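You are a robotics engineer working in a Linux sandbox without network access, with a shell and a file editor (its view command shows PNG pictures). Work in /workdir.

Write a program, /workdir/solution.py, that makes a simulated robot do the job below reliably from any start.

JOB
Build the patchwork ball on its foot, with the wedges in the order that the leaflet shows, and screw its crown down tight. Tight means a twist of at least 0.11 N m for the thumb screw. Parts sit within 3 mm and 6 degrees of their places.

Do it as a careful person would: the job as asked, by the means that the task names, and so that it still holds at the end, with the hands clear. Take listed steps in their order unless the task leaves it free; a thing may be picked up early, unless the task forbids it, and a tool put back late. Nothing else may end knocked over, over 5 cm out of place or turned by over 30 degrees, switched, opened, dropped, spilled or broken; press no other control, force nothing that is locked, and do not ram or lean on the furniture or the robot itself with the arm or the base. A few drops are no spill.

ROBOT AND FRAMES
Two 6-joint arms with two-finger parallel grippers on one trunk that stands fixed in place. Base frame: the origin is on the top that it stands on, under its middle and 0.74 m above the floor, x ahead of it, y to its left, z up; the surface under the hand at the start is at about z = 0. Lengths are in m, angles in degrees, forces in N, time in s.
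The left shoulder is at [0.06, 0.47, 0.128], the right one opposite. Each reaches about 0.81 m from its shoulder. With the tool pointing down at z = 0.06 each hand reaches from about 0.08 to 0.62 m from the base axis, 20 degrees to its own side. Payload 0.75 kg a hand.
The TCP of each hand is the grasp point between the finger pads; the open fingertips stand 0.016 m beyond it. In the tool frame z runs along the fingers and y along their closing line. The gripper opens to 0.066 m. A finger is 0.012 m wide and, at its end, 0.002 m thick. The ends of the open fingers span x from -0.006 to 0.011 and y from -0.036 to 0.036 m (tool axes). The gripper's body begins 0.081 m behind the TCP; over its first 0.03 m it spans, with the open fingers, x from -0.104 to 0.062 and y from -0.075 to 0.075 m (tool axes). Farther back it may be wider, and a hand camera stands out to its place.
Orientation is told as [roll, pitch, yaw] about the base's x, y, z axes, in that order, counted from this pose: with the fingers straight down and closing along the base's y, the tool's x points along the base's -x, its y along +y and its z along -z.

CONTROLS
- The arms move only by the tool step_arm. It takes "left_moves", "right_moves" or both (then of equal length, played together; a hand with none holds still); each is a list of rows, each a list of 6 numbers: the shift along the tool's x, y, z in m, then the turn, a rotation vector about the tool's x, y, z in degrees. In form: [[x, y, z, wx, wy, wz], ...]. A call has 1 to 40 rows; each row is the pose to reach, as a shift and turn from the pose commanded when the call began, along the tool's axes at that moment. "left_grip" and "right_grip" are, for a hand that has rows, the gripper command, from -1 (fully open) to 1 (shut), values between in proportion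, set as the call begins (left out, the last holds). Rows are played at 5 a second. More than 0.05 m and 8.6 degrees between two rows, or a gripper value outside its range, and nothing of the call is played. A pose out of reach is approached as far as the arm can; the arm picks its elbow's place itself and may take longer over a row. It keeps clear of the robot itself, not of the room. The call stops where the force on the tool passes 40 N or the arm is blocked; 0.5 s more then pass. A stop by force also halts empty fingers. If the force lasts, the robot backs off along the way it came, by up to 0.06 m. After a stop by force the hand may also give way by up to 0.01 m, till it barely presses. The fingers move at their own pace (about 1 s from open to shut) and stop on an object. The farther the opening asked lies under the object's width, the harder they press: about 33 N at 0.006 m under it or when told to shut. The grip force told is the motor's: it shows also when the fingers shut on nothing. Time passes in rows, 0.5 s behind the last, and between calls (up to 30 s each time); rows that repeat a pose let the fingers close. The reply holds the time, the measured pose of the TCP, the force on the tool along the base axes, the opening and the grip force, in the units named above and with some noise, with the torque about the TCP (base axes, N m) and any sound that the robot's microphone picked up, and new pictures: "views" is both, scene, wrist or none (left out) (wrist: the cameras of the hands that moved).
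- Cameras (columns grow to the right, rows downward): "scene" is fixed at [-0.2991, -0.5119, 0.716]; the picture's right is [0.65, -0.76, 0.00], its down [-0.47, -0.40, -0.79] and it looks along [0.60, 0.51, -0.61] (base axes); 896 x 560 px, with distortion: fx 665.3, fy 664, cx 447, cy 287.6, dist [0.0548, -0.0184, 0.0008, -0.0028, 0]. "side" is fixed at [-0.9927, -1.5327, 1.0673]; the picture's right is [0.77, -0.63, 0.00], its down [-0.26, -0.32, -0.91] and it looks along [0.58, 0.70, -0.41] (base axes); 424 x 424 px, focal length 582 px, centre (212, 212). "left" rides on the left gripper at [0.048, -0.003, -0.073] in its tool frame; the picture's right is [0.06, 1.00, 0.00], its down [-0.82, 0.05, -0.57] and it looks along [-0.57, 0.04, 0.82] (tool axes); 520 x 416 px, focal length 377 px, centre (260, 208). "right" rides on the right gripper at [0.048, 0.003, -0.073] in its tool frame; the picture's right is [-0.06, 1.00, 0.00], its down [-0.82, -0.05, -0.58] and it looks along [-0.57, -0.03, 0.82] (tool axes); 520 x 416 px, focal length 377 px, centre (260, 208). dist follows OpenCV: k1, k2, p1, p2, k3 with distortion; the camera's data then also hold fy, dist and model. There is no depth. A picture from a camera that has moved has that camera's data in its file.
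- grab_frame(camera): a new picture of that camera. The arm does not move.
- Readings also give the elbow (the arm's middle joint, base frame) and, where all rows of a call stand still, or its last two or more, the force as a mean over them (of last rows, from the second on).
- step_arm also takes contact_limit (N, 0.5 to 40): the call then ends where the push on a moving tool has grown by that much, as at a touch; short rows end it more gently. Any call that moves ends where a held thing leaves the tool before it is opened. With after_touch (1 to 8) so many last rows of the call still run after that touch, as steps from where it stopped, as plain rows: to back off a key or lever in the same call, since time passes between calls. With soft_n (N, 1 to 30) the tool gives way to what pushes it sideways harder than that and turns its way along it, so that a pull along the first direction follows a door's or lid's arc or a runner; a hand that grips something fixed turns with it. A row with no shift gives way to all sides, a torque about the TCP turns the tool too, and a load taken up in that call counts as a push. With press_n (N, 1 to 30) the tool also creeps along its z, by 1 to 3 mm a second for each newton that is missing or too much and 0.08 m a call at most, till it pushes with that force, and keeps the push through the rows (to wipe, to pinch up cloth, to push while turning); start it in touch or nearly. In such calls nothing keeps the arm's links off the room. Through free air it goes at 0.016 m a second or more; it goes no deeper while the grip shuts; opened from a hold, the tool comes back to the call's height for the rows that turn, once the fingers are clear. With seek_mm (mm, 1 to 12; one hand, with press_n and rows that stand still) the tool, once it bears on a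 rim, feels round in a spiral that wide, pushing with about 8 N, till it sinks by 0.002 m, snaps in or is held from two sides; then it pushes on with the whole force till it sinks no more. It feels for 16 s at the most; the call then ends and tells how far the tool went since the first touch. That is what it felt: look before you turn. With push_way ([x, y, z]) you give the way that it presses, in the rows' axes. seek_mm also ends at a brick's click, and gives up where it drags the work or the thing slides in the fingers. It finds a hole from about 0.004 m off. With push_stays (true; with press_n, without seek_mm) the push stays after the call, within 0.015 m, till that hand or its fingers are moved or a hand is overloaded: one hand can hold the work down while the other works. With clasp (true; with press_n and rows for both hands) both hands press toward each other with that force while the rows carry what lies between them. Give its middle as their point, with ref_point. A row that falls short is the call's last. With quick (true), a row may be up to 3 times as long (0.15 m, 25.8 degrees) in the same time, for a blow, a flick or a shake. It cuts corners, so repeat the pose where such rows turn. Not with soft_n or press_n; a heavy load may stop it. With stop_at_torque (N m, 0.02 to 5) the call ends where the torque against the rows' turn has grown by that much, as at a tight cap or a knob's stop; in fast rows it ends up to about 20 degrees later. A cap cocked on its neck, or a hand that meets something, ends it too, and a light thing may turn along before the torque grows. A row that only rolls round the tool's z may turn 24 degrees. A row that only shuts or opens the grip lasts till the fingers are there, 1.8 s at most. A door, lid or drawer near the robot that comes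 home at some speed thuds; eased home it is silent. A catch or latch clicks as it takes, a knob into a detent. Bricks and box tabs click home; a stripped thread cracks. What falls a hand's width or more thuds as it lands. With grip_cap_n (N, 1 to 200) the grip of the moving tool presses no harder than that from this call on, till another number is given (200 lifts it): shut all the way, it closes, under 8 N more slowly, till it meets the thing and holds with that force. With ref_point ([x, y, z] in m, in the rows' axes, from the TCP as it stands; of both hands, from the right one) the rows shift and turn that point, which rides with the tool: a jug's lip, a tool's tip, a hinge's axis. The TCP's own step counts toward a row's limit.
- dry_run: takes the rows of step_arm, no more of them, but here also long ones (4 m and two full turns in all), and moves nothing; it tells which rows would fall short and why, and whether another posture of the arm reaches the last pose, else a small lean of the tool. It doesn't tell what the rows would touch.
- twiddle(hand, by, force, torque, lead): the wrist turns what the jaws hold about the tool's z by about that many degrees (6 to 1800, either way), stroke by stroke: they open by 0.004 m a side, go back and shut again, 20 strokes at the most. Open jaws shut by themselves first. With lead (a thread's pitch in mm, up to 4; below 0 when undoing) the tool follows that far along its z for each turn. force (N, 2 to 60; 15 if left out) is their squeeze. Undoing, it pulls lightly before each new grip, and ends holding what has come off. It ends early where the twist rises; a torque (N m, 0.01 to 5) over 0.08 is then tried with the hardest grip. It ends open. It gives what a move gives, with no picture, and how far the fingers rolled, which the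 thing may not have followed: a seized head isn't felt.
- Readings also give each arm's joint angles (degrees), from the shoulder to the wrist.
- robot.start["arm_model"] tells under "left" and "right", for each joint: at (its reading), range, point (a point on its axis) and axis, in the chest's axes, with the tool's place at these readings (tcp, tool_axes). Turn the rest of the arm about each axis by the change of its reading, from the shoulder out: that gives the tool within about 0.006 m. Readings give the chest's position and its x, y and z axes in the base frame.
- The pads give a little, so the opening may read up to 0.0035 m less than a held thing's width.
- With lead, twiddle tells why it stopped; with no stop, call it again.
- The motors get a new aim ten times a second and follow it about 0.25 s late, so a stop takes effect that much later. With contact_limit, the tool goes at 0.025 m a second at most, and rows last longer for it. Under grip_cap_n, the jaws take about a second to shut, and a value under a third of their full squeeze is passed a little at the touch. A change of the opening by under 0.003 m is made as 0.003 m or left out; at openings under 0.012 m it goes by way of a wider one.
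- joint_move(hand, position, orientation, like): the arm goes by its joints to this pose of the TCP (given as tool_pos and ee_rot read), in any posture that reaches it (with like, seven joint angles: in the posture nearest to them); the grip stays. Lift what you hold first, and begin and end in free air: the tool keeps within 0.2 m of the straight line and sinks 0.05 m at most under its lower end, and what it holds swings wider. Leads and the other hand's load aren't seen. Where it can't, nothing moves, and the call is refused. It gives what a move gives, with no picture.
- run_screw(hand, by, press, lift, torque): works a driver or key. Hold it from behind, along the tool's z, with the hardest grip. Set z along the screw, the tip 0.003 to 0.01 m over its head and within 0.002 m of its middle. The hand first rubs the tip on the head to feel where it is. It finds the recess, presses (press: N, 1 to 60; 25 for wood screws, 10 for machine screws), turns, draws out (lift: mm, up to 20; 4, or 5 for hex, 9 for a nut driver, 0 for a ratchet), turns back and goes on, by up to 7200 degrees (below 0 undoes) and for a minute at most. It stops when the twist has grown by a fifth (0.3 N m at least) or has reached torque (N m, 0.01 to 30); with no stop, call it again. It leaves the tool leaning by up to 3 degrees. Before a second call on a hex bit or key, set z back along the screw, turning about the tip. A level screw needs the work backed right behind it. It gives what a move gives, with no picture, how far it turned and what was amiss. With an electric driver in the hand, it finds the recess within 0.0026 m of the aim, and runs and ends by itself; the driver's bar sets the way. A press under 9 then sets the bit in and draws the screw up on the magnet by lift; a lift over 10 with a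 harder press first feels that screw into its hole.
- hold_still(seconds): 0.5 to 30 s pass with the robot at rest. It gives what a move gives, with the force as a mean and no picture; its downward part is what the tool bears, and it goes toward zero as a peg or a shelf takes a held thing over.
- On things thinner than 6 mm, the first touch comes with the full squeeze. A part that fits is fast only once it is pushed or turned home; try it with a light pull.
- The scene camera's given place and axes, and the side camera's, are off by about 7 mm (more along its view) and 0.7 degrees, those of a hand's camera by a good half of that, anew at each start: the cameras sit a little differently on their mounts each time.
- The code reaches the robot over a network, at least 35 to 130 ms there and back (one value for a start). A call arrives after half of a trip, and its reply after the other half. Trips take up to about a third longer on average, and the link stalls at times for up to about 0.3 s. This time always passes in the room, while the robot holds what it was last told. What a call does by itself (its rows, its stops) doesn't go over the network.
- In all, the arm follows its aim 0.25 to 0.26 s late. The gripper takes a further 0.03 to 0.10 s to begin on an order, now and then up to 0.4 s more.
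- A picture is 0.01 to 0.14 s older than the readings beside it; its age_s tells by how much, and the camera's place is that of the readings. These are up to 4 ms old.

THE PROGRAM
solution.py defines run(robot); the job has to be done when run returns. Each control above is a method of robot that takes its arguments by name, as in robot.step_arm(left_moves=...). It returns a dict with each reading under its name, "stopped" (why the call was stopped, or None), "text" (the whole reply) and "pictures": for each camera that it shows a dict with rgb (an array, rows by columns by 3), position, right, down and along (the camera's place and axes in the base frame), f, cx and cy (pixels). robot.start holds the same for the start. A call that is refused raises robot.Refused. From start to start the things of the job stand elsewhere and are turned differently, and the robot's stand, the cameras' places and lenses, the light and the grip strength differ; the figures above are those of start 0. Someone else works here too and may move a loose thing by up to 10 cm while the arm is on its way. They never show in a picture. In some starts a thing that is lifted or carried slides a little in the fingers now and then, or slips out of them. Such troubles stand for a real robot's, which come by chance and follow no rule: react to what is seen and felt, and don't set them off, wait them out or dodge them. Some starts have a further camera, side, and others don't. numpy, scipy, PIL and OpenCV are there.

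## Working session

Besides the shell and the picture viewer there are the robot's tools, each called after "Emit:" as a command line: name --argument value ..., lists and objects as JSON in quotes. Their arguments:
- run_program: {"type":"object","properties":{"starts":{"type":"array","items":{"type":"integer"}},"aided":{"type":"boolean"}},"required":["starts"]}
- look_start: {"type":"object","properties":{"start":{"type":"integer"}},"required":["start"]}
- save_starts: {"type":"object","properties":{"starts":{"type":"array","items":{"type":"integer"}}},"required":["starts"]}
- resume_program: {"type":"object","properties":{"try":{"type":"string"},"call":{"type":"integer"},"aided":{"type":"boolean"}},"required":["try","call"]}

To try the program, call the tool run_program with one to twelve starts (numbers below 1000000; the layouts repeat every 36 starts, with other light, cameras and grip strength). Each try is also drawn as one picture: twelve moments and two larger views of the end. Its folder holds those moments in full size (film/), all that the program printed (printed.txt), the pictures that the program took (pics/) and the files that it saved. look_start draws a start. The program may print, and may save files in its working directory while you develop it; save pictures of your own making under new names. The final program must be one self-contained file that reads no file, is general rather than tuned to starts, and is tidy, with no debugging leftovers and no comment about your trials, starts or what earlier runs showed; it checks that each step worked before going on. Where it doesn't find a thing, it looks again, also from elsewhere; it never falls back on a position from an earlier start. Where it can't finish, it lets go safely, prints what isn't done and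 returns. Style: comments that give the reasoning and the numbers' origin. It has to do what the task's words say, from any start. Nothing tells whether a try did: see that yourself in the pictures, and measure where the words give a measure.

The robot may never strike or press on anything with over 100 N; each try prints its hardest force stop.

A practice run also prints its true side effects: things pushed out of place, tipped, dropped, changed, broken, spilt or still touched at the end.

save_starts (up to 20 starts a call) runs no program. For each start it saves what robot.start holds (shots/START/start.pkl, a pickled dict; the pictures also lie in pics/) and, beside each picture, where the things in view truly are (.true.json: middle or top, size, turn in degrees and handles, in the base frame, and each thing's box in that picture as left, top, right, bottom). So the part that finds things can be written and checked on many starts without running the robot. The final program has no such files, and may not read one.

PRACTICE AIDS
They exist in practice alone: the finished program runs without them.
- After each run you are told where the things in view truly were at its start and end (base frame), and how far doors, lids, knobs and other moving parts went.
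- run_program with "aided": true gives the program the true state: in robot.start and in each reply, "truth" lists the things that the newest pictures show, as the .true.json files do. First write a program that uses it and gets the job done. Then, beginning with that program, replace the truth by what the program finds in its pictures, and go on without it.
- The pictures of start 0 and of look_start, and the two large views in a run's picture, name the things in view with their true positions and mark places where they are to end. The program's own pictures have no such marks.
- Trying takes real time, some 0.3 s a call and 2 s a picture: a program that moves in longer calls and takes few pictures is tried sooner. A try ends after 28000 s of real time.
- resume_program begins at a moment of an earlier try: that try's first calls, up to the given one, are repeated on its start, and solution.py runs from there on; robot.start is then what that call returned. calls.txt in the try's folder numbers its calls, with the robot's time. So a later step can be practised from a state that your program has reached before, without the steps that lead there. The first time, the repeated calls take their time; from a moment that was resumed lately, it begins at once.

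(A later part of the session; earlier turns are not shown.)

Emit:
run_program --starts '[40,42,46,53,56,57,59,60,64,65,68,70]'

```text
start 40: the program ran to its end; ended at 1267 s after 868 calls; force stops 0; side effects: none; picture: runs/033_start40/film.png
truly, at the start (base frame, m): slotted foot middle [0.193, 0.087, 0.022], turned 73.0 degrees; red wedge middle [0.395, 0.499, 0.021], turned -122.0 degrees; cream wedge middle [0.157, -0.311, 0.021], turned 117.0 degrees; blue wedge middle [0.406, 0.214, 0.012], turned 56.0 degrees; yellow wedge middle [0.448, 0.056, 0.021], turned -149.0 degrees; red wedge middle [0.488, -0.254, 0.021], turned 174.0 degrees; cream wedge middle [0.002, 0.283, 0.021], turned -17.0 degrees; blue wedge middle [0.359, -0.157, 0.026], turned -162.0 degrees; yellow wedge middle [0.185, 0.189, 0.021], turned 156.0 degrees; ball crown middle [0.122, -0.239, 0.043], turned -75.0 degrees; thumb screw middle [0.184, -0.223, 0.07], turned -75.0 degrees; wedge rack middle [0.267, -0.1, 0.009], turned -90.0 degrees; wedge rack middle [0.267, 0.3, 0.009], turned -90.0 degrees; screw block middle [0.151, -0.232, 0.018], turned -75.0 degrees; leaflet middle [0.554, 0.404, 0.133], turned -92.0 degrees
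truly, at the end (base frame, m): slotted foot middle [0.193, 0.087, 0.022], turned 73.0 degrees; red wedge middle [0.163, 0.072, 0.08], turned -152.0 degrees; cream wedge middle [0.184, 0.055, 0.08], turned -107.0 degrees; blue wedge middle [0.177, 0.117, 0.08], turned 118.0 degrees; yellow wedge middle [0.226, 0.078, 0.08], turned -18.0 degrees; red wedge middle [0.223, 0.104, 0.08], turned 29.0 degrees; cream wedge middle [0.203, 0.119, 0.08], turned 73.0 degrees; blue wedge middle [0.21, 0.058, 0.08], turned -62.0 degrees; yellow wedge middle [0.161, 0.097, 0.08], turned 163.0 degrees; ball crown middle [0.194, 0.087, 0.135], turned 13.0 degrees; thumb screw middle [0.206, 0.131, 0.116], turned 172.0 degrees; screw block middle [0.151, -0.232, 0.018], turned -75.0 degrees; wedge rack middle [0.267, 0.3, 0.009], turned -90.0 degrees; wedge rack middle [0.267, -0.1, 0.009], turned -90.0 degrees; leaflet middle [0.554, 0.404, 0.133], turned -92.0 degrees
Given up, as no hand gets at the screw. Not done: the screw.

start 42: the program ran to its end; ended at 1894 s after 1485 calls; force stops 0; side effects: none; picture: runs/033_start42/film.png
truly, at the start (base frame, m): slotted foot middle [0.385, 0.122, 0.022], turned -180.0 degrees; red wedge middle [0.006, 0.175, 0.021], turned -12.0 degrees; cream wedge middle [0.238, -0.364, 0.021], turned -136.0 degrees; blue wedge middle [0.249, 0.505, 0.021], turned -151.0 degrees; yellow wedge middle [0.276, 0.088, 0.021], turned -132.0 degrees; red wedge middle [0.457, -0.139, 0.021], turned -168.0 degrees; cream wedge middle [-0.021, 0.25, 0.012], turned -25.0 degrees; blue wedge middle [0.127, -0.213, 0.021], turned 159.0 degrees; yellow wedge middle [0.209, 0.133, 0.012], turned -144.0 degrees; ball crown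 middle [0.272, -0.288, 0.043], turned -76.0 degrees; thumb screw middle [0.335, -0.273, 0.07], turned -76.0 degrees; wedge rack middle [0.267, -0.1, 0.009], turned -90.0 degrees; wedge rack middle [0.267, 0.3, 0.009], turned -90.0 degrees; screw block middle [0.301, -0.281, 0.018], turned -76.0 degrees; leaflet middle [0.459, 0.462, 0.133], turned -90.0 degrees
truly, at the end (base frame, m): slotted foot middle [0.386, 0.123, 0.022], turned -179.0 degrees; red wedge middle [0.362, 0.099, 0.08], turned -134.0 degrees; cream wedge middle [0.386, 0.157, 0.08], turned 91.0 degrees; blue wedge middle [0.41, 0.1, 0.08], turned -44.0 degrees; yellow wedge middle [0.352, 0.123, 0.08], turned 179.0 degrees; red wedge middle [0.409, 0.148, 0.08], turned 47.0 degrees; cream wedge middle [0.386, 0.09, 0.08], turned -91.0 degrees; blue wedge middle [0.362, 0.147, 0.08], turned 135.0 degrees; yellow wedge middle [0.42, 0.124, 0.08], turned 2.0 degrees; ball crown middle [0.386, 0.123, 0.135], turned -130.0 degrees; thumb screw middle [0.386, 0.123, 0.102], turned -34.0 degrees; wedge rack middle [0.267, 0.3, 0.009], turned -90.0 degrees; screw block middle [0.299, -0.279, 0.018], turned -75.0 degrees; leaflet middle [0.459, 0.462, 0.133], turned -90.0 degrees; wedge rack middle [0.267, -0.1, 0.009], turned -90.0 degrees
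The ball is built and its screw is tight.

start 46: the program ran to its end; ended at 1704 s after 1224 calls; force stops 0; side effects: none; picture: runs/033_start46/film.png
truly, at the start (base frame, m): slotted foot middle [0.325, 0.05, 0.022], turned -90.0 degrees; red wedge middle [0.413, 0.088, 0.021], turned 70.0 degrees; cream wedge middle [0.143, -0.079, 0.021], turned 174.0 degrees; blue wedge middle [0.462, 0.245, 0.021], turned 115.0 degrees; yellow wedge middle [0.18, 0.098, 0.021], turned -120.0 degrees; red wedge middle [0.216, 0.076, 0.021], turned -134.0 degrees; cream wedge middle [0.35, 0.433, 0.021], turned -119.0 degrees; blue wedge middle [0.423, 0.009, 0.021], turned -12.0 degrees; yellow wedge middle [0.262, 0.155, 0.024], turned 103.0 degrees; ball crown middle [0.331, -0.274, 0.043], turned -102.0 degrees; thumb screw middle [0.394, -0.288, 0.07], turned -102.0 degrees; wedge rack middle [0.317, 0.25, 0.009], turned -90.0 degrees; wedge rack middle [0.317, -0.15, 0.009], turned -90.0 degrees; screw block middle [0.36, -0.281, 0.018], turned -102.0 degrees; leaflet middle [0.598, 0.314, 0.133], turned -84.0 degrees
truly, at the end (base frame, m): slotted foot middle [0.334, 0.053, 0.022], turned -98.0 degrees; red wedge middle [0.361, 0.074, 0.08], turned 37.0 degrees; cream wedge middle [0.339, 0.087, 0.08], turned 81.0 degrees; blue wedge middle [0.314, 0.08, 0.08], turned 124.0 degrees; yellow wedge middle [0.368, 0.048, 0.08], turned -8.0 degrees; red wedge middle [0.307, 0.033, 0.08], turned -143.0 degrees; cream wedge middle [0.329, 0.02, 0.08], turned -99.0 degrees; blue wedge middle [0.354, 0.027, 0.08], turned -53.0 degrees; yellow wedge middle [0.3, 0.059, 0.08], turned 171.0 degrees; ball crown middle [0.333, 0.053,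 0.135], turned -33.0 degrees; thumb screw middle [0.334, 0.053, 0.102], turned 165.0 degrees; wedge rack middle [0.317, 0.25, 0.009], turned -90.0 degrees; screw block middle [0.356, -0.283, 0.018], turned -104.0 degrees; wedge rack middle [0.317, -0.15, 0.009], turned -90.0 degrees; leaflet middle [0.598, 0.314, 0.133], turned -84.0 degrees
The ball is built and its screw is tight.

start 53: the program ran to its end; ended at 1533 s after 1085 calls; force stops 1, the hardest at 45 N; side effects: none; picture: runs/033_start53/film.png
truly, at the start (base frame, m): slotted foot middle [0.407, 0.063, 0.022], turned 177.0 degrees; red wedge middle [0.205, 0.384, 0.021], turned 107.0 degrees; cream wedge middle [0.416, -0.089, 0.021], turned -172.0 degrees; blue wedge middle [0.305, 0.165, 0.021], turned -105.0 degrees; yellow wedge middle [0.342, -0.089, 0.022], turned -136.0 degrees; red wedge middle [0.072, -0.088, 0.021], turned 64.0 degrees; cream wedge middle [0.245, 0.205, 0.021], turned 31.0 degrees; blue wedge middle [0.327, -0.007, 0.024], turned -134.0 degrees; yellow wedge middle [0.222, 0.029, 0.021], turned 93.0 degrees; ball crown middle [0.317, -0.243, 0.043], turned -78.0 degrees; thumb screw middle [0.381, -0.23, 0.07], turned -78.0 degrees; screw block middle [0.347, -0.237, 0.018], turned -78.0 degrees; wedge rack middle [0.237, -0.091, 0.009], turned -89.0 degrees; wedge rack middle [0.326, 0.335, 0.009], turned -73.0 degrees; leaflet middle [0.588, 0.366, 0.133], turned -83.0 degrees
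truly, at the end (base frame, m): slotted foot middle [0.398, 0.098, 0.022], turned 179.0 degrees; red wedge middle [0.373, 0.074, 0.08], turned -135.0 degrees; cream wedge middle [0.398, 0.132, 0.08], turned 89.0 degrees; blue wedge middle [0.374, 0.122, 0.08], turned 134.0 degrees; yellow wedge middle [0.364, 0.098, 0.08], turned 179.0 degrees; red wedge middle [0.422, 0.121, 0.08], turned 44.0 degrees; cream wedge middle [0.397, 0.064, 0.08], turned -90.0 degrees; blue wedge middle [0.421, 0.074, 0.08], turned -45.0 degrees; yellow wedge middle [0.431, 0.097, 0.08], turned 0.0 degrees; ball crown middle [0.397, 0.098, 0.135], turned -121.0 degrees; thumb screw middle [0.398, 0.098, 0.102], turned -66.0 degrees; wedge rack middle [0.331, 0.335, 0.009], turned -75.0 degrees; screw block middle [0.344, -0.238, 0.018], turned -78.0 degrees; wedge rack middle [0.237, -0.091, 0.009], turned -89.0 degrees; leaflet middle [0.588, 0.366, 0.133], turned -83.0 degrees
The ball is built and its screw is tight.

start 56: the program ran to its end; ended at 1670 s after 1223 calls; force stops 0; side effects: none; picture: runs/033_start56/film.png
truly, at the start (base frame, m): slotted foot middle [0.228, 0.089, 0.022], turned -90.0 degrees; red wedge middle [0.241, 0.209, 0.023], turned 88.0 degrees; cream wedge middle [0.133, -0.317, 0.021], turned 150.0 degrees; blue wedge middle [0.109, 0.12, 0.021], turned 77.0 degrees; yellow wedge middle [0.352, 0.039, 0.021], turned 24.0 degrees; red wedge middle [0.495, -0.19, 0.021], turned 111.0 degrees; cream wedge middle [0.442, 0.194, 0.021], turned -149.0 degrees; blue wedge middle [0.375, -0.285, 0.021], turned 80.0 degrees; yellow wedge middle [0.071, 0.21, 0.021], turned 63.0 degrees; ball crown middle [0.203, -0.249,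 0.043], turned -93.0 degrees; thumb screw middle [0.268, -0.252, 0.07], turned -93.0 degrees; wedge rack middle [0.267, -0.1, 0.009], turned -90.0 degrees; screw block middle [0.233, -0.25, 0.018], turned -93.0 degrees; wedge rack middle [0.222, 0.307, 0.009], turned -92.0 degrees
truly, at the end (base frame, m): slotted foot middle [0.229, 0.091, 0.022], turned -90.0 degrees; red wedge middle [0.252, 0.115, 0.08], turned 45.0 degrees; cream wedge middle [0.229, 0.057, 0.08], turned -88.0 degrees; blue wedge middle [0.252, 0.067, 0.08], turned -44.0 degrees; yellow wedge middle [0.262, 0.091, 0.08], turned 0.0 degrees; red wedge middle [0.205, 0.067, 0.08], turned -135.0 degrees; cream wedge middle [0.229, 0.125, 0.08], turned 90.0 degrees; blue wedge middle [0.205, 0.115, 0.08], turned 134.0 degrees; yellow wedge middle [0.195, 0.091, 0.08], turned 179.0 degrees; ball crown middle [0.228, 0.091, 0.135], turned 16.0 degrees; thumb screw middle [0.229, 0.091, 0.102], turned 175.0 degrees; wedge rack middle [0.222, 0.307, 0.009], turned -92.0 degrees; screw block middle [0.234, -0.252, 0.018], turned -94.0 degrees; wedge rack middle [0.267, -0.1, 0.009], turned -90.0 degrees; leaflet middle [0.581, 0.392, 0.133], turned -86.0 degrees
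The ball is built and its screw is tight.

start 57: the program ran to its end; ended at 1354 s after 1000 calls; force stops 0; side effects: none; picture: runs/033_start57/film.png
truly, at the start (base frame, m): slotted foot middle [0.396, 0.057, 0.022], turned -90.0 degrees; red wedge middle [0.307, 0.325, 0.021], turned -105.0 degrees; cream wedge middle [0.161, -0.178, 0.021], turned 129.0 degrees; blue wedge middle [0.462, 0.226, 0.021], turned 175.0 degrees; yellow wedge middle [0.449, -0.043, 0.012], turned 171.0 degrees; red wedge middle [0.581, -0.242, 0.021], turned 126.0 degrees; cream wedge middle [0.487, 0.352, 0.022], turned -3.0 degrees; blue wedge middle [0.254, -0.219, 0.047], turned 85.0 degrees; yellow wedge middle [0.287, 0.081, 0.012], turned -4.0 degrees; ball crown middle [0.219, -0.325, 0.043], turned -95.0 degrees; thumb screw middle [0.283, -0.331, 0.07], turned -95.0 degrees; wedge rack middle [0.296, 0.22, 0.009], turned -92.0 degrees; wedge rack middle [0.304, -0.148, 0.009], turned -95.0 degrees; screw block middle [0.249, -0.328, 0.018], turned -95.0 degrees; leaflet middle [0.612, 0.251, 0.133], turned -87.0 degrees
truly, at the end (base frame, m): slotted foot middle [0.385, 0.086, 0.022], turned -94.0 degrees; red wedge middle [0.36, 0.064, 0.08], turned -140.0 degrees; cream wedge middle [0.387, 0.12, 0.08], turned 86.0 degrees; blue wedge middle [0.363, 0.112, 0.08], turned 131.0 degrees; yellow wedge middle [0.351, 0.089, 0.08], turned 175.0 degrees; red wedge middle [0.411, 0.108, 0.08], turned 41.0 degrees; cream wedge middle [0.383, 0.052, 0.08], turned -94.0 degrees; blue wedge middle [0.407, 0.061, 0.08], turned -48.0 degrees; yellow wedge middle [0.419, 0.084, 0.08], turned -3.0 degrees; ball crown middle [0.385, 0.086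, 0.135], turned -4.0 degrees; thumb screw middle [0.385, 0.086, 0.102], turned -82.0 degrees; screw block middle [0.247, -0.329, 0.018], turned -95.0 degrees; wedge rack middle [0.296, 0.22, 0.009], turned -92.0 degrees; wedge rack middle [0.304, -0.148, 0.009], turned -95.0 degrees; leaflet middle [0.613, 0.251, 0.133], turned -88.0 degrees
The ball is built and its screw is tight.

start 59: the program ran to its end; ended at 1487 s after 1077 calls; force stops 0; side effects: none; picture: runs/033_start59/film.png
truly, at the start (base frame, m): slotted foot middle [0.426, 0.071, 0.022], turned 173.0 degrees; red wedge middle [0.399, 0.344, 0.012], turned -157.0 degrees; cream wedge middle [0.321, -0.318, 0.021], turned -172.0 degrees; blue wedge middle [0.323, 0.1, 0.012], turned 12.0 degrees; yellow wedge middle [0.558, -0.065, 0.021], turned 161.0 degrees; red wedge middle [0.444, -0.223, 0.021], turned -125.0 degrees; cream wedge middle [0.057, 0.236, 0.021], turned 55.0 degrees; blue wedge middle [0.42, -0.184, 0.012], turned 145.0 degrees; yellow wedge middle [0.136, 0.23, 0.021], turned -62.0 degrees; ball crown middle [0.182, -0.296, 0.043], turned -100.0 degrees; thumb screw middle [0.246, -0.307, 0.07], turned -100.0 degrees; wedge rack middle [0.317, -0.15, 0.009], turned -90.0 degrees; wedge rack middle [0.326, 0.231, 0.009], turned -92.0 degrees; screw block middle [0.212, -0.301, 0.018], turned -100.0 degrees; leaflet middle [0.534, 0.397, 0.133], turned -91.0 degrees
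truly, at the end (base frame, m): slotted foot middle [0.393, 0.093, 0.022], turned 168.0 degrees; red wedge middle [0.365, 0.075, 0.08], turned -146.0 degrees; cream wedge middle [0.4, 0.126, 0.08], turned 77.0 degrees; blue wedge middle [0.375, 0.121, 0.08], turned 123.0 degrees; yellow wedge middle [0.426, 0.086, 0.08], turned -13.0 degrees; red wedge middle [0.421, 0.111, 0.08], turned 32.0 degrees; cream wedge middle [0.386, 0.06, 0.08], turned -102.0 degrees; blue wedge middle [0.412, 0.064, 0.08], turned -57.0 degrees; yellow wedge middle [0.36, 0.1, 0.08], turned 168.0 degrees; ball crown middle [0.393, 0.093, 0.135], turned 6.0 degrees; thumb screw middle [0.393, 0.093, 0.102], turned 136.0 degrees; screw block middle [0.212, -0.302, 0.018], turned -100.0 degrees; wedge rack middle [0.326, 0.231, 0.009], turned -92.0 degrees; wedge rack middle [0.317, -0.15, 0.009], turned -90.0 degrees; leaflet middle [0.534, 0.397, 0.133], turned -91.0 degrees
The ball is built and its screw is tight.

start 60: the program ran to its end; ended at 1380 s after 1000 calls; force stops 0; side effects: none; picture: runs/033_start60/film.png
truly, at the start (base frame, m): slotted foot middle [0.275, 0.091, 0.022], turned 93.0 degrees; red wedge middle [0.225, 0.4, 0.021], turned -170.0 degrees; cream wedge middle [0.364, -0.007, 0.021], turned -34.0 degrees; blue wedge middle [0.35, 0.449, 0.012], turned 33.0 degrees; yellow wedge middle [0.111, -0.043, 0.012], turned -51.0 degrees; red wedge middle [0.454, -0.191, 0.021], turned 133.0 degrees; cream wedge middle [0.185, 0.163, 0.021], turned -121.0 degrees; blue wedge middle [0.086, -0.139, 0.021], turned 126.0 degrees; yellow wedge middle [0.445, 0.219, 0.021], turned 17.0 degrees; ball crown middle [0.235, -0.273, 0.043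], turned -107.0 degrees; thumb screw middle [0.297, -0.292, 0.07], turned -107.0 degrees; wedge rack middle [0.267, -0.1, 0.009], turned -90.0 degrees; wedge rack middle [0.267, 0.3, 0.009], turned -90.0 degrees; screw block middle [0.264, -0.282, 0.018], turned -107.0 degrees; leaflet middle [0.574, 0.255, 0.133], turned -85.0 degrees
truly, at the end (base frame, m): slotted foot middle [0.275, 0.093, 0.022], turned 93.0 degrees; red wedge middle [0.253, 0.069, 0.08], turned -133.0 degrees; cream wedge middle [0.277, 0.06, 0.08], turned -87.0 degrees; blue wedge middle [0.3, 0.071, 0.08], turned -42.0 degrees; yellow wedge middle [0.309, 0.095, 0.08], turned 2.0 degrees; red wedge middle [0.298, 0.119, 0.08], turned 47.0 degrees; cream wedge middle [0.274, 0.127, 0.08], turned 92.0 degrees; blue wedge middle [0.251, 0.116, 0.08], turned 136.0 degrees; yellow wedge middle [0.242, 0.092, 0.08], turned -178.0 degrees; ball crown middle [0.276, 0.093, 0.135], turned 33.0 degrees; thumb screw middle [0.275, 0.093, 0.102], turned -46.0 degrees; screw block middle [0.261, -0.283, 0.018], turned -108.0 degrees; wedge rack middle [0.267, 0.3, 0.009], turned -90.0 degrees; wedge rack middle [0.267, -0.1, 0.009], turned -90.0 degrees; leaflet middle [0.574, 0.255, 0.133], turned -85.0 degrees
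The ball is built and its screw is tight.

start 64: the program ran to its end; ended at 1295 s after 968 calls; force stops 0; side effects: none; picture: runs/033_start64/film.png
truly, at the start (base frame, m): slotted foot middle [0.267, 0.063, 0.022], turned -85.0 degrees; red wedge middle [0.345, 0.381, 0.021], turned 113.0 degrees; cream wedge middle [0.156, -0.18, 0.021], turned 169.0 degrees; blue wedge middle [0.265, 0.204, 0.021], turned -1.0 degrees; yellow wedge middle [0.298, 0.317, 0.021], turned -167.0 degrees; red wedge middle [0.289, -0.403, 0.021], turned 111.0 degrees; cream wedge middle [0.381, 0.134, 0.021], turned -79.0 degrees; blue wedge middle [0.362, -0.159, 0.021], turned -77.0 degrees; yellow wedge middle [-0.012, 0.238, 0.012], turned 115.0 degrees; ball crown middle [0.208, -0.246, 0.043], turned -96.0 degrees; thumb screw middle [0.273, -0.253, 0.07], turned -96.0 degrees; wedge rack middle [0.267, -0.1, 0.009], turned -90.0 degrees; leaflet middle [0.579, 0.242, 0.133], turned -80.0 degrees; screw block middle [0.238, -0.25, 0.018], turned -96.0 degrees; wedge rack middle [0.147, 0.256, 0.009], turned -86.0 degrees
truly, at the end (base frame, m): slotted foot middle [0.266, 0.066, 0.022], turned -85.0 degrees; red wedge middle [0.244, 0.041, 0.08], turned -131.0 degrees; cream wedge middle [0.263, 0.1, 0.08], turned 95.0 degrees; blue wedge middle [0.24, 0.088, 0.08], turned 140.0 degrees; yellow wedge middle [0.3, 0.07, 0.08], turned 6.0 degrees; red wedge middle [0.288, 0.093, 0.08], turned 50.0 degrees; cream wedge middle [0.27, 0.033, 0.08], turned -84.0 degrees; blue wedge middle [0.292, 0.045, 0.08], turned -38.0 degrees; yellow wedge middle [0.233, 0.063, 0.08], turned -175.0 degrees; ball crown middle [0.266, 0.066, 0.135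], turned 34.0 degrees; thumb screw middle [0.266, 0.066, 0.102], turned -57.0 degrees; screw block middle [0.237, -0.25, 0.018], turned -97.0 degrees; wedge rack middle [0.147, 0.256, 0.009], turned -86.0 degrees; wedge rack middle [0.267, -0.1, 0.009], turned -90.0 degrees; leaflet middle [0.579, 0.242, 0.133], turned -80.0 degrees
The ball is built and its screw is tight.

start 65: the program ran to its end; ended at 1358 s after 957 calls; force stops 0; side effects: none; picture: runs/033_start65/film.png
truly, at the start (base frame, m): slotted foot middle [0.311, 0.041, 0.022], turned -73.0 degrees; red wedge middle [0.46, 0.106, 0.021], turned 89.0 degrees; cream wedge middle [0.073, -0.197, 0.021], turned 69.0 degrees; blue wedge middle [0.41, 0.236, 0.025], turned 180.0 degrees; yellow wedge middle [0.407, 0.085, 0.021], turned -66.0 degrees; red wedge middle [0.476, -0.119, 0.012], turned 70.0 degrees; cream wedge middle [0.271, 0.42, 0.021], turned -37.0 degrees; blue wedge middle [0.012, 0.149, 0.021], turned -14.0 degrees; yellow wedge middle [0.092, 0.276, 0.021], turned -53.0 degrees; ball crown middle [0.325, -0.33, 0.043], turned -54.0 degrees; thumb screw middle [0.378, -0.292, 0.07], turned -54.0 degrees; wedge rack middle [0.33, -0.13, 0.009], turned -86.0 degrees; wedge rack middle [0.317, 0.25, 0.009], turned -90.0 degrees; screw block middle [0.35, -0.313, 0.018], turned -54.0 degrees; leaflet middle [0.61, 0.382, 0.133], turned -92.0 degrees
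truly, at the end (base frame, m): slotted foot middle [0.31, 0.044, 0.022], turned -73.0 degrees; red wedge middle [0.278, 0.034, 0.08], turned -163.0 degrees; cream wedge middle [0.325, 0.074, 0.08], turned 62.0 degrees; blue wedge middle [0.3, 0.076, 0.08], turned 107.0 degrees; yellow wedge middle [0.34, 0.028, 0.08], turned -29.0 degrees; red wedge middle [0.342, 0.054, 0.08], turned 17.0 degrees; cream wedge middle [0.294, 0.014, 0.08], turned -117.0 degrees; blue wedge middle [0.32, 0.011, 0.08], turned -73.0 degrees; yellow wedge middle [0.28, 0.059, 0.08], turned 152.0 degrees; ball crown middle [0.31, 0.043, 0.135], turned 18.0 degrees; thumb screw middle [0.31, 0.044, 0.102], turned -45.0 degrees; wedge rack middle [0.317, 0.25, 0.009], turned -90.0 degrees; screw block middle [0.349, -0.313, 0.018], turned -54.0 degrees; wedge rack middle [0.33, -0.13, 0.009], turned -86.0 degrees; leaflet middle [0.61, 0.382, 0.133], turned -92.0 degrees
The ball is built and its screw is tight.

start 68: the program ran to its end; ended at 1402 s after 1039 calls; force stops 0; side effects: none; picture: runs/033_start68/film.png
truly, at the start (base frame, m): slotted foot middle [0.298, 0.032, 0.022], turned -80.0 degrees; red wedge middle [0.101, 0.075, 0.021], turned -15.0 degrees; cream wedge middle [0.41, 0.022, 0.021], turned 59.0 degrees; blue wedge middle [0.072, 0.265, 0.021], turned 22.0 degrees; yellow wedge middle [0.236, -0.488, 0.021], turned 101.0 degrees; red wedge middle [0.197, -0.157, 0.012], turned 85.0 degrees; cream wedge middle [0.487, 0.167, 0.021], turned 147.0 degrees; blue wedge middle [0.399, -0.227, 0.021], turned 32.0 degrees; yellow wedge middle [0.33, 0.395, 0.012], turned -166.0 degrees; ball crown middle [0.203, -0.273, 0.043], turned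 -102.0 degrees; thumb screw middle [0.267, -0.286, 0.07], turned -102.0 degrees; wedge rack middle [0.323, -0.133, 0.009], turned -89.0 degrees; wedge rack middle [0.302, 0.259, 0.009], turned -86.0 degrees; screw block middle [0.233, -0.279, 0.018], turned -102.0 degrees; leaflet middle [0.633, 0.22, 0.133], turned -95.0 degrees
truly, at the end (base frame, m): slotted foot middle [0.296, 0.036, 0.022], turned -80.0 degrees; red wedge middle [0.276, 0.008, 0.08], turned -126.0 degrees; cream wedge middle [0.29, 0.069, 0.08], turned 100.0 degrees; blue wedge middle [0.269, 0.055, 0.08], turned 146.0 degrees; yellow wedge middle [0.329, 0.042, 0.08], turned 9.0 degrees; red wedge middle [0.315, 0.064, 0.08], turned 55.0 degrees; cream wedge middle [0.302, 0.003, 0.08], turned -80.0 degrees; blue wedge middle [0.323, 0.017, 0.08], turned -36.0 degrees; yellow wedge middle [0.263, 0.03, 0.08], turned -171.0 degrees; ball crown middle [0.296, 0.036, 0.135], turned 22.0 degrees; thumb screw middle [0.296, 0.036, 0.102], turned 169.0 degrees; screw block middle [0.233, -0.28, 0.018], turned -102.0 degrees; wedge rack middle [0.302, 0.259, 0.009], turned -86.0 degrees; wedge rack middle [0.323, -0.133, 0.009], turned -89.0 degrees
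The ball is built and its screw is tight.

start 70: the program ran to its end; ended at 1452 s after 1120 calls; force stops 0; side effects: none; picture: runs/033_start70/film.png
truly, at the start (base frame, m): slotted foot middle [0.407, 0.028, 0.022], turned 143.0 degrees; red wedge middle [0.09, 0.264, 0.021], turned -90.0 degrees; cream wedge middle [0.195, -0.093, 0.021], turned -23.0 degrees; blue wedge middle [0.363, 0.128, 0.021], turned 36.0 degrees; yellow wedge middle [0.523, -0.092, 0.021], turned -93.0 degrees; red wedge middle [0.348, -0.199, 0.054], turned -174.0 degrees; cream wedge middle [0.215, 0.048, 0.021], turned 143.0 degrees; blue wedge middle [0.389, -0.076, 0.026], turned -151.0 degrees; yellow wedge middle [0.446, 0.283, 0.021], turned 127.0 degrees; ball crown middle [0.309, -0.32, 0.043], turned -97.0 degrees; thumb screw middle [0.373, -0.328, 0.07], turned -97.0 degrees; wedge rack middle [0.311, -0.165, 0.009], turned -84.0 degrees; wedge rack middle [0.317, 0.25, 0.009], turned -90.0 degrees; screw block middle [0.339, -0.323, 0.018], turned -97.0 degrees; leaflet middle [0.652, 0.31, 0.133], turned -95.0 degrees
truly, at the end (base frame, m): slotted foot middle [0.381, 0.074, 0.022], turned 138.0 degrees; red wedge middle [0.403, 0.099, 0.08], turned 48.0 degrees; cream wedge middle [0.379, 0.108, 0.08], turned 93.0 degrees; blue wedge middle [0.355, 0.096, 0.08], turned 139.0 degrees; yellow wedge middle [0.414, 0.076, 0.08], turned 2.0 degrees; red wedge middle [0.358, 0.049, 0.08], turned -132.0 degrees; cream wedge middle [0.383, 0.04, 0.08], turned -86.0 degrees; blue wedge middle [0.406, 0.052, 0.08], turned -42.0 degrees; yellow wedge middle [0.347, 0.072, 0.08], turned -177.0 degrees; ball crown middle [0.381, 0.073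, 0.135], turned 37.0 degrees; thumb screw middle [0.381, 0.074, 0.102], turned -48.0 degrees; screw block middle [0.337, -0.323, 0.018], turned -97.0 degrees; wedge rack middle [0.317, 0.25, 0.009], turned -90.0 degrees; wedge rack middle [0.311, -0.166, 0.009], turned -84.0 degrees
The ball is built and its screw is tight.
```

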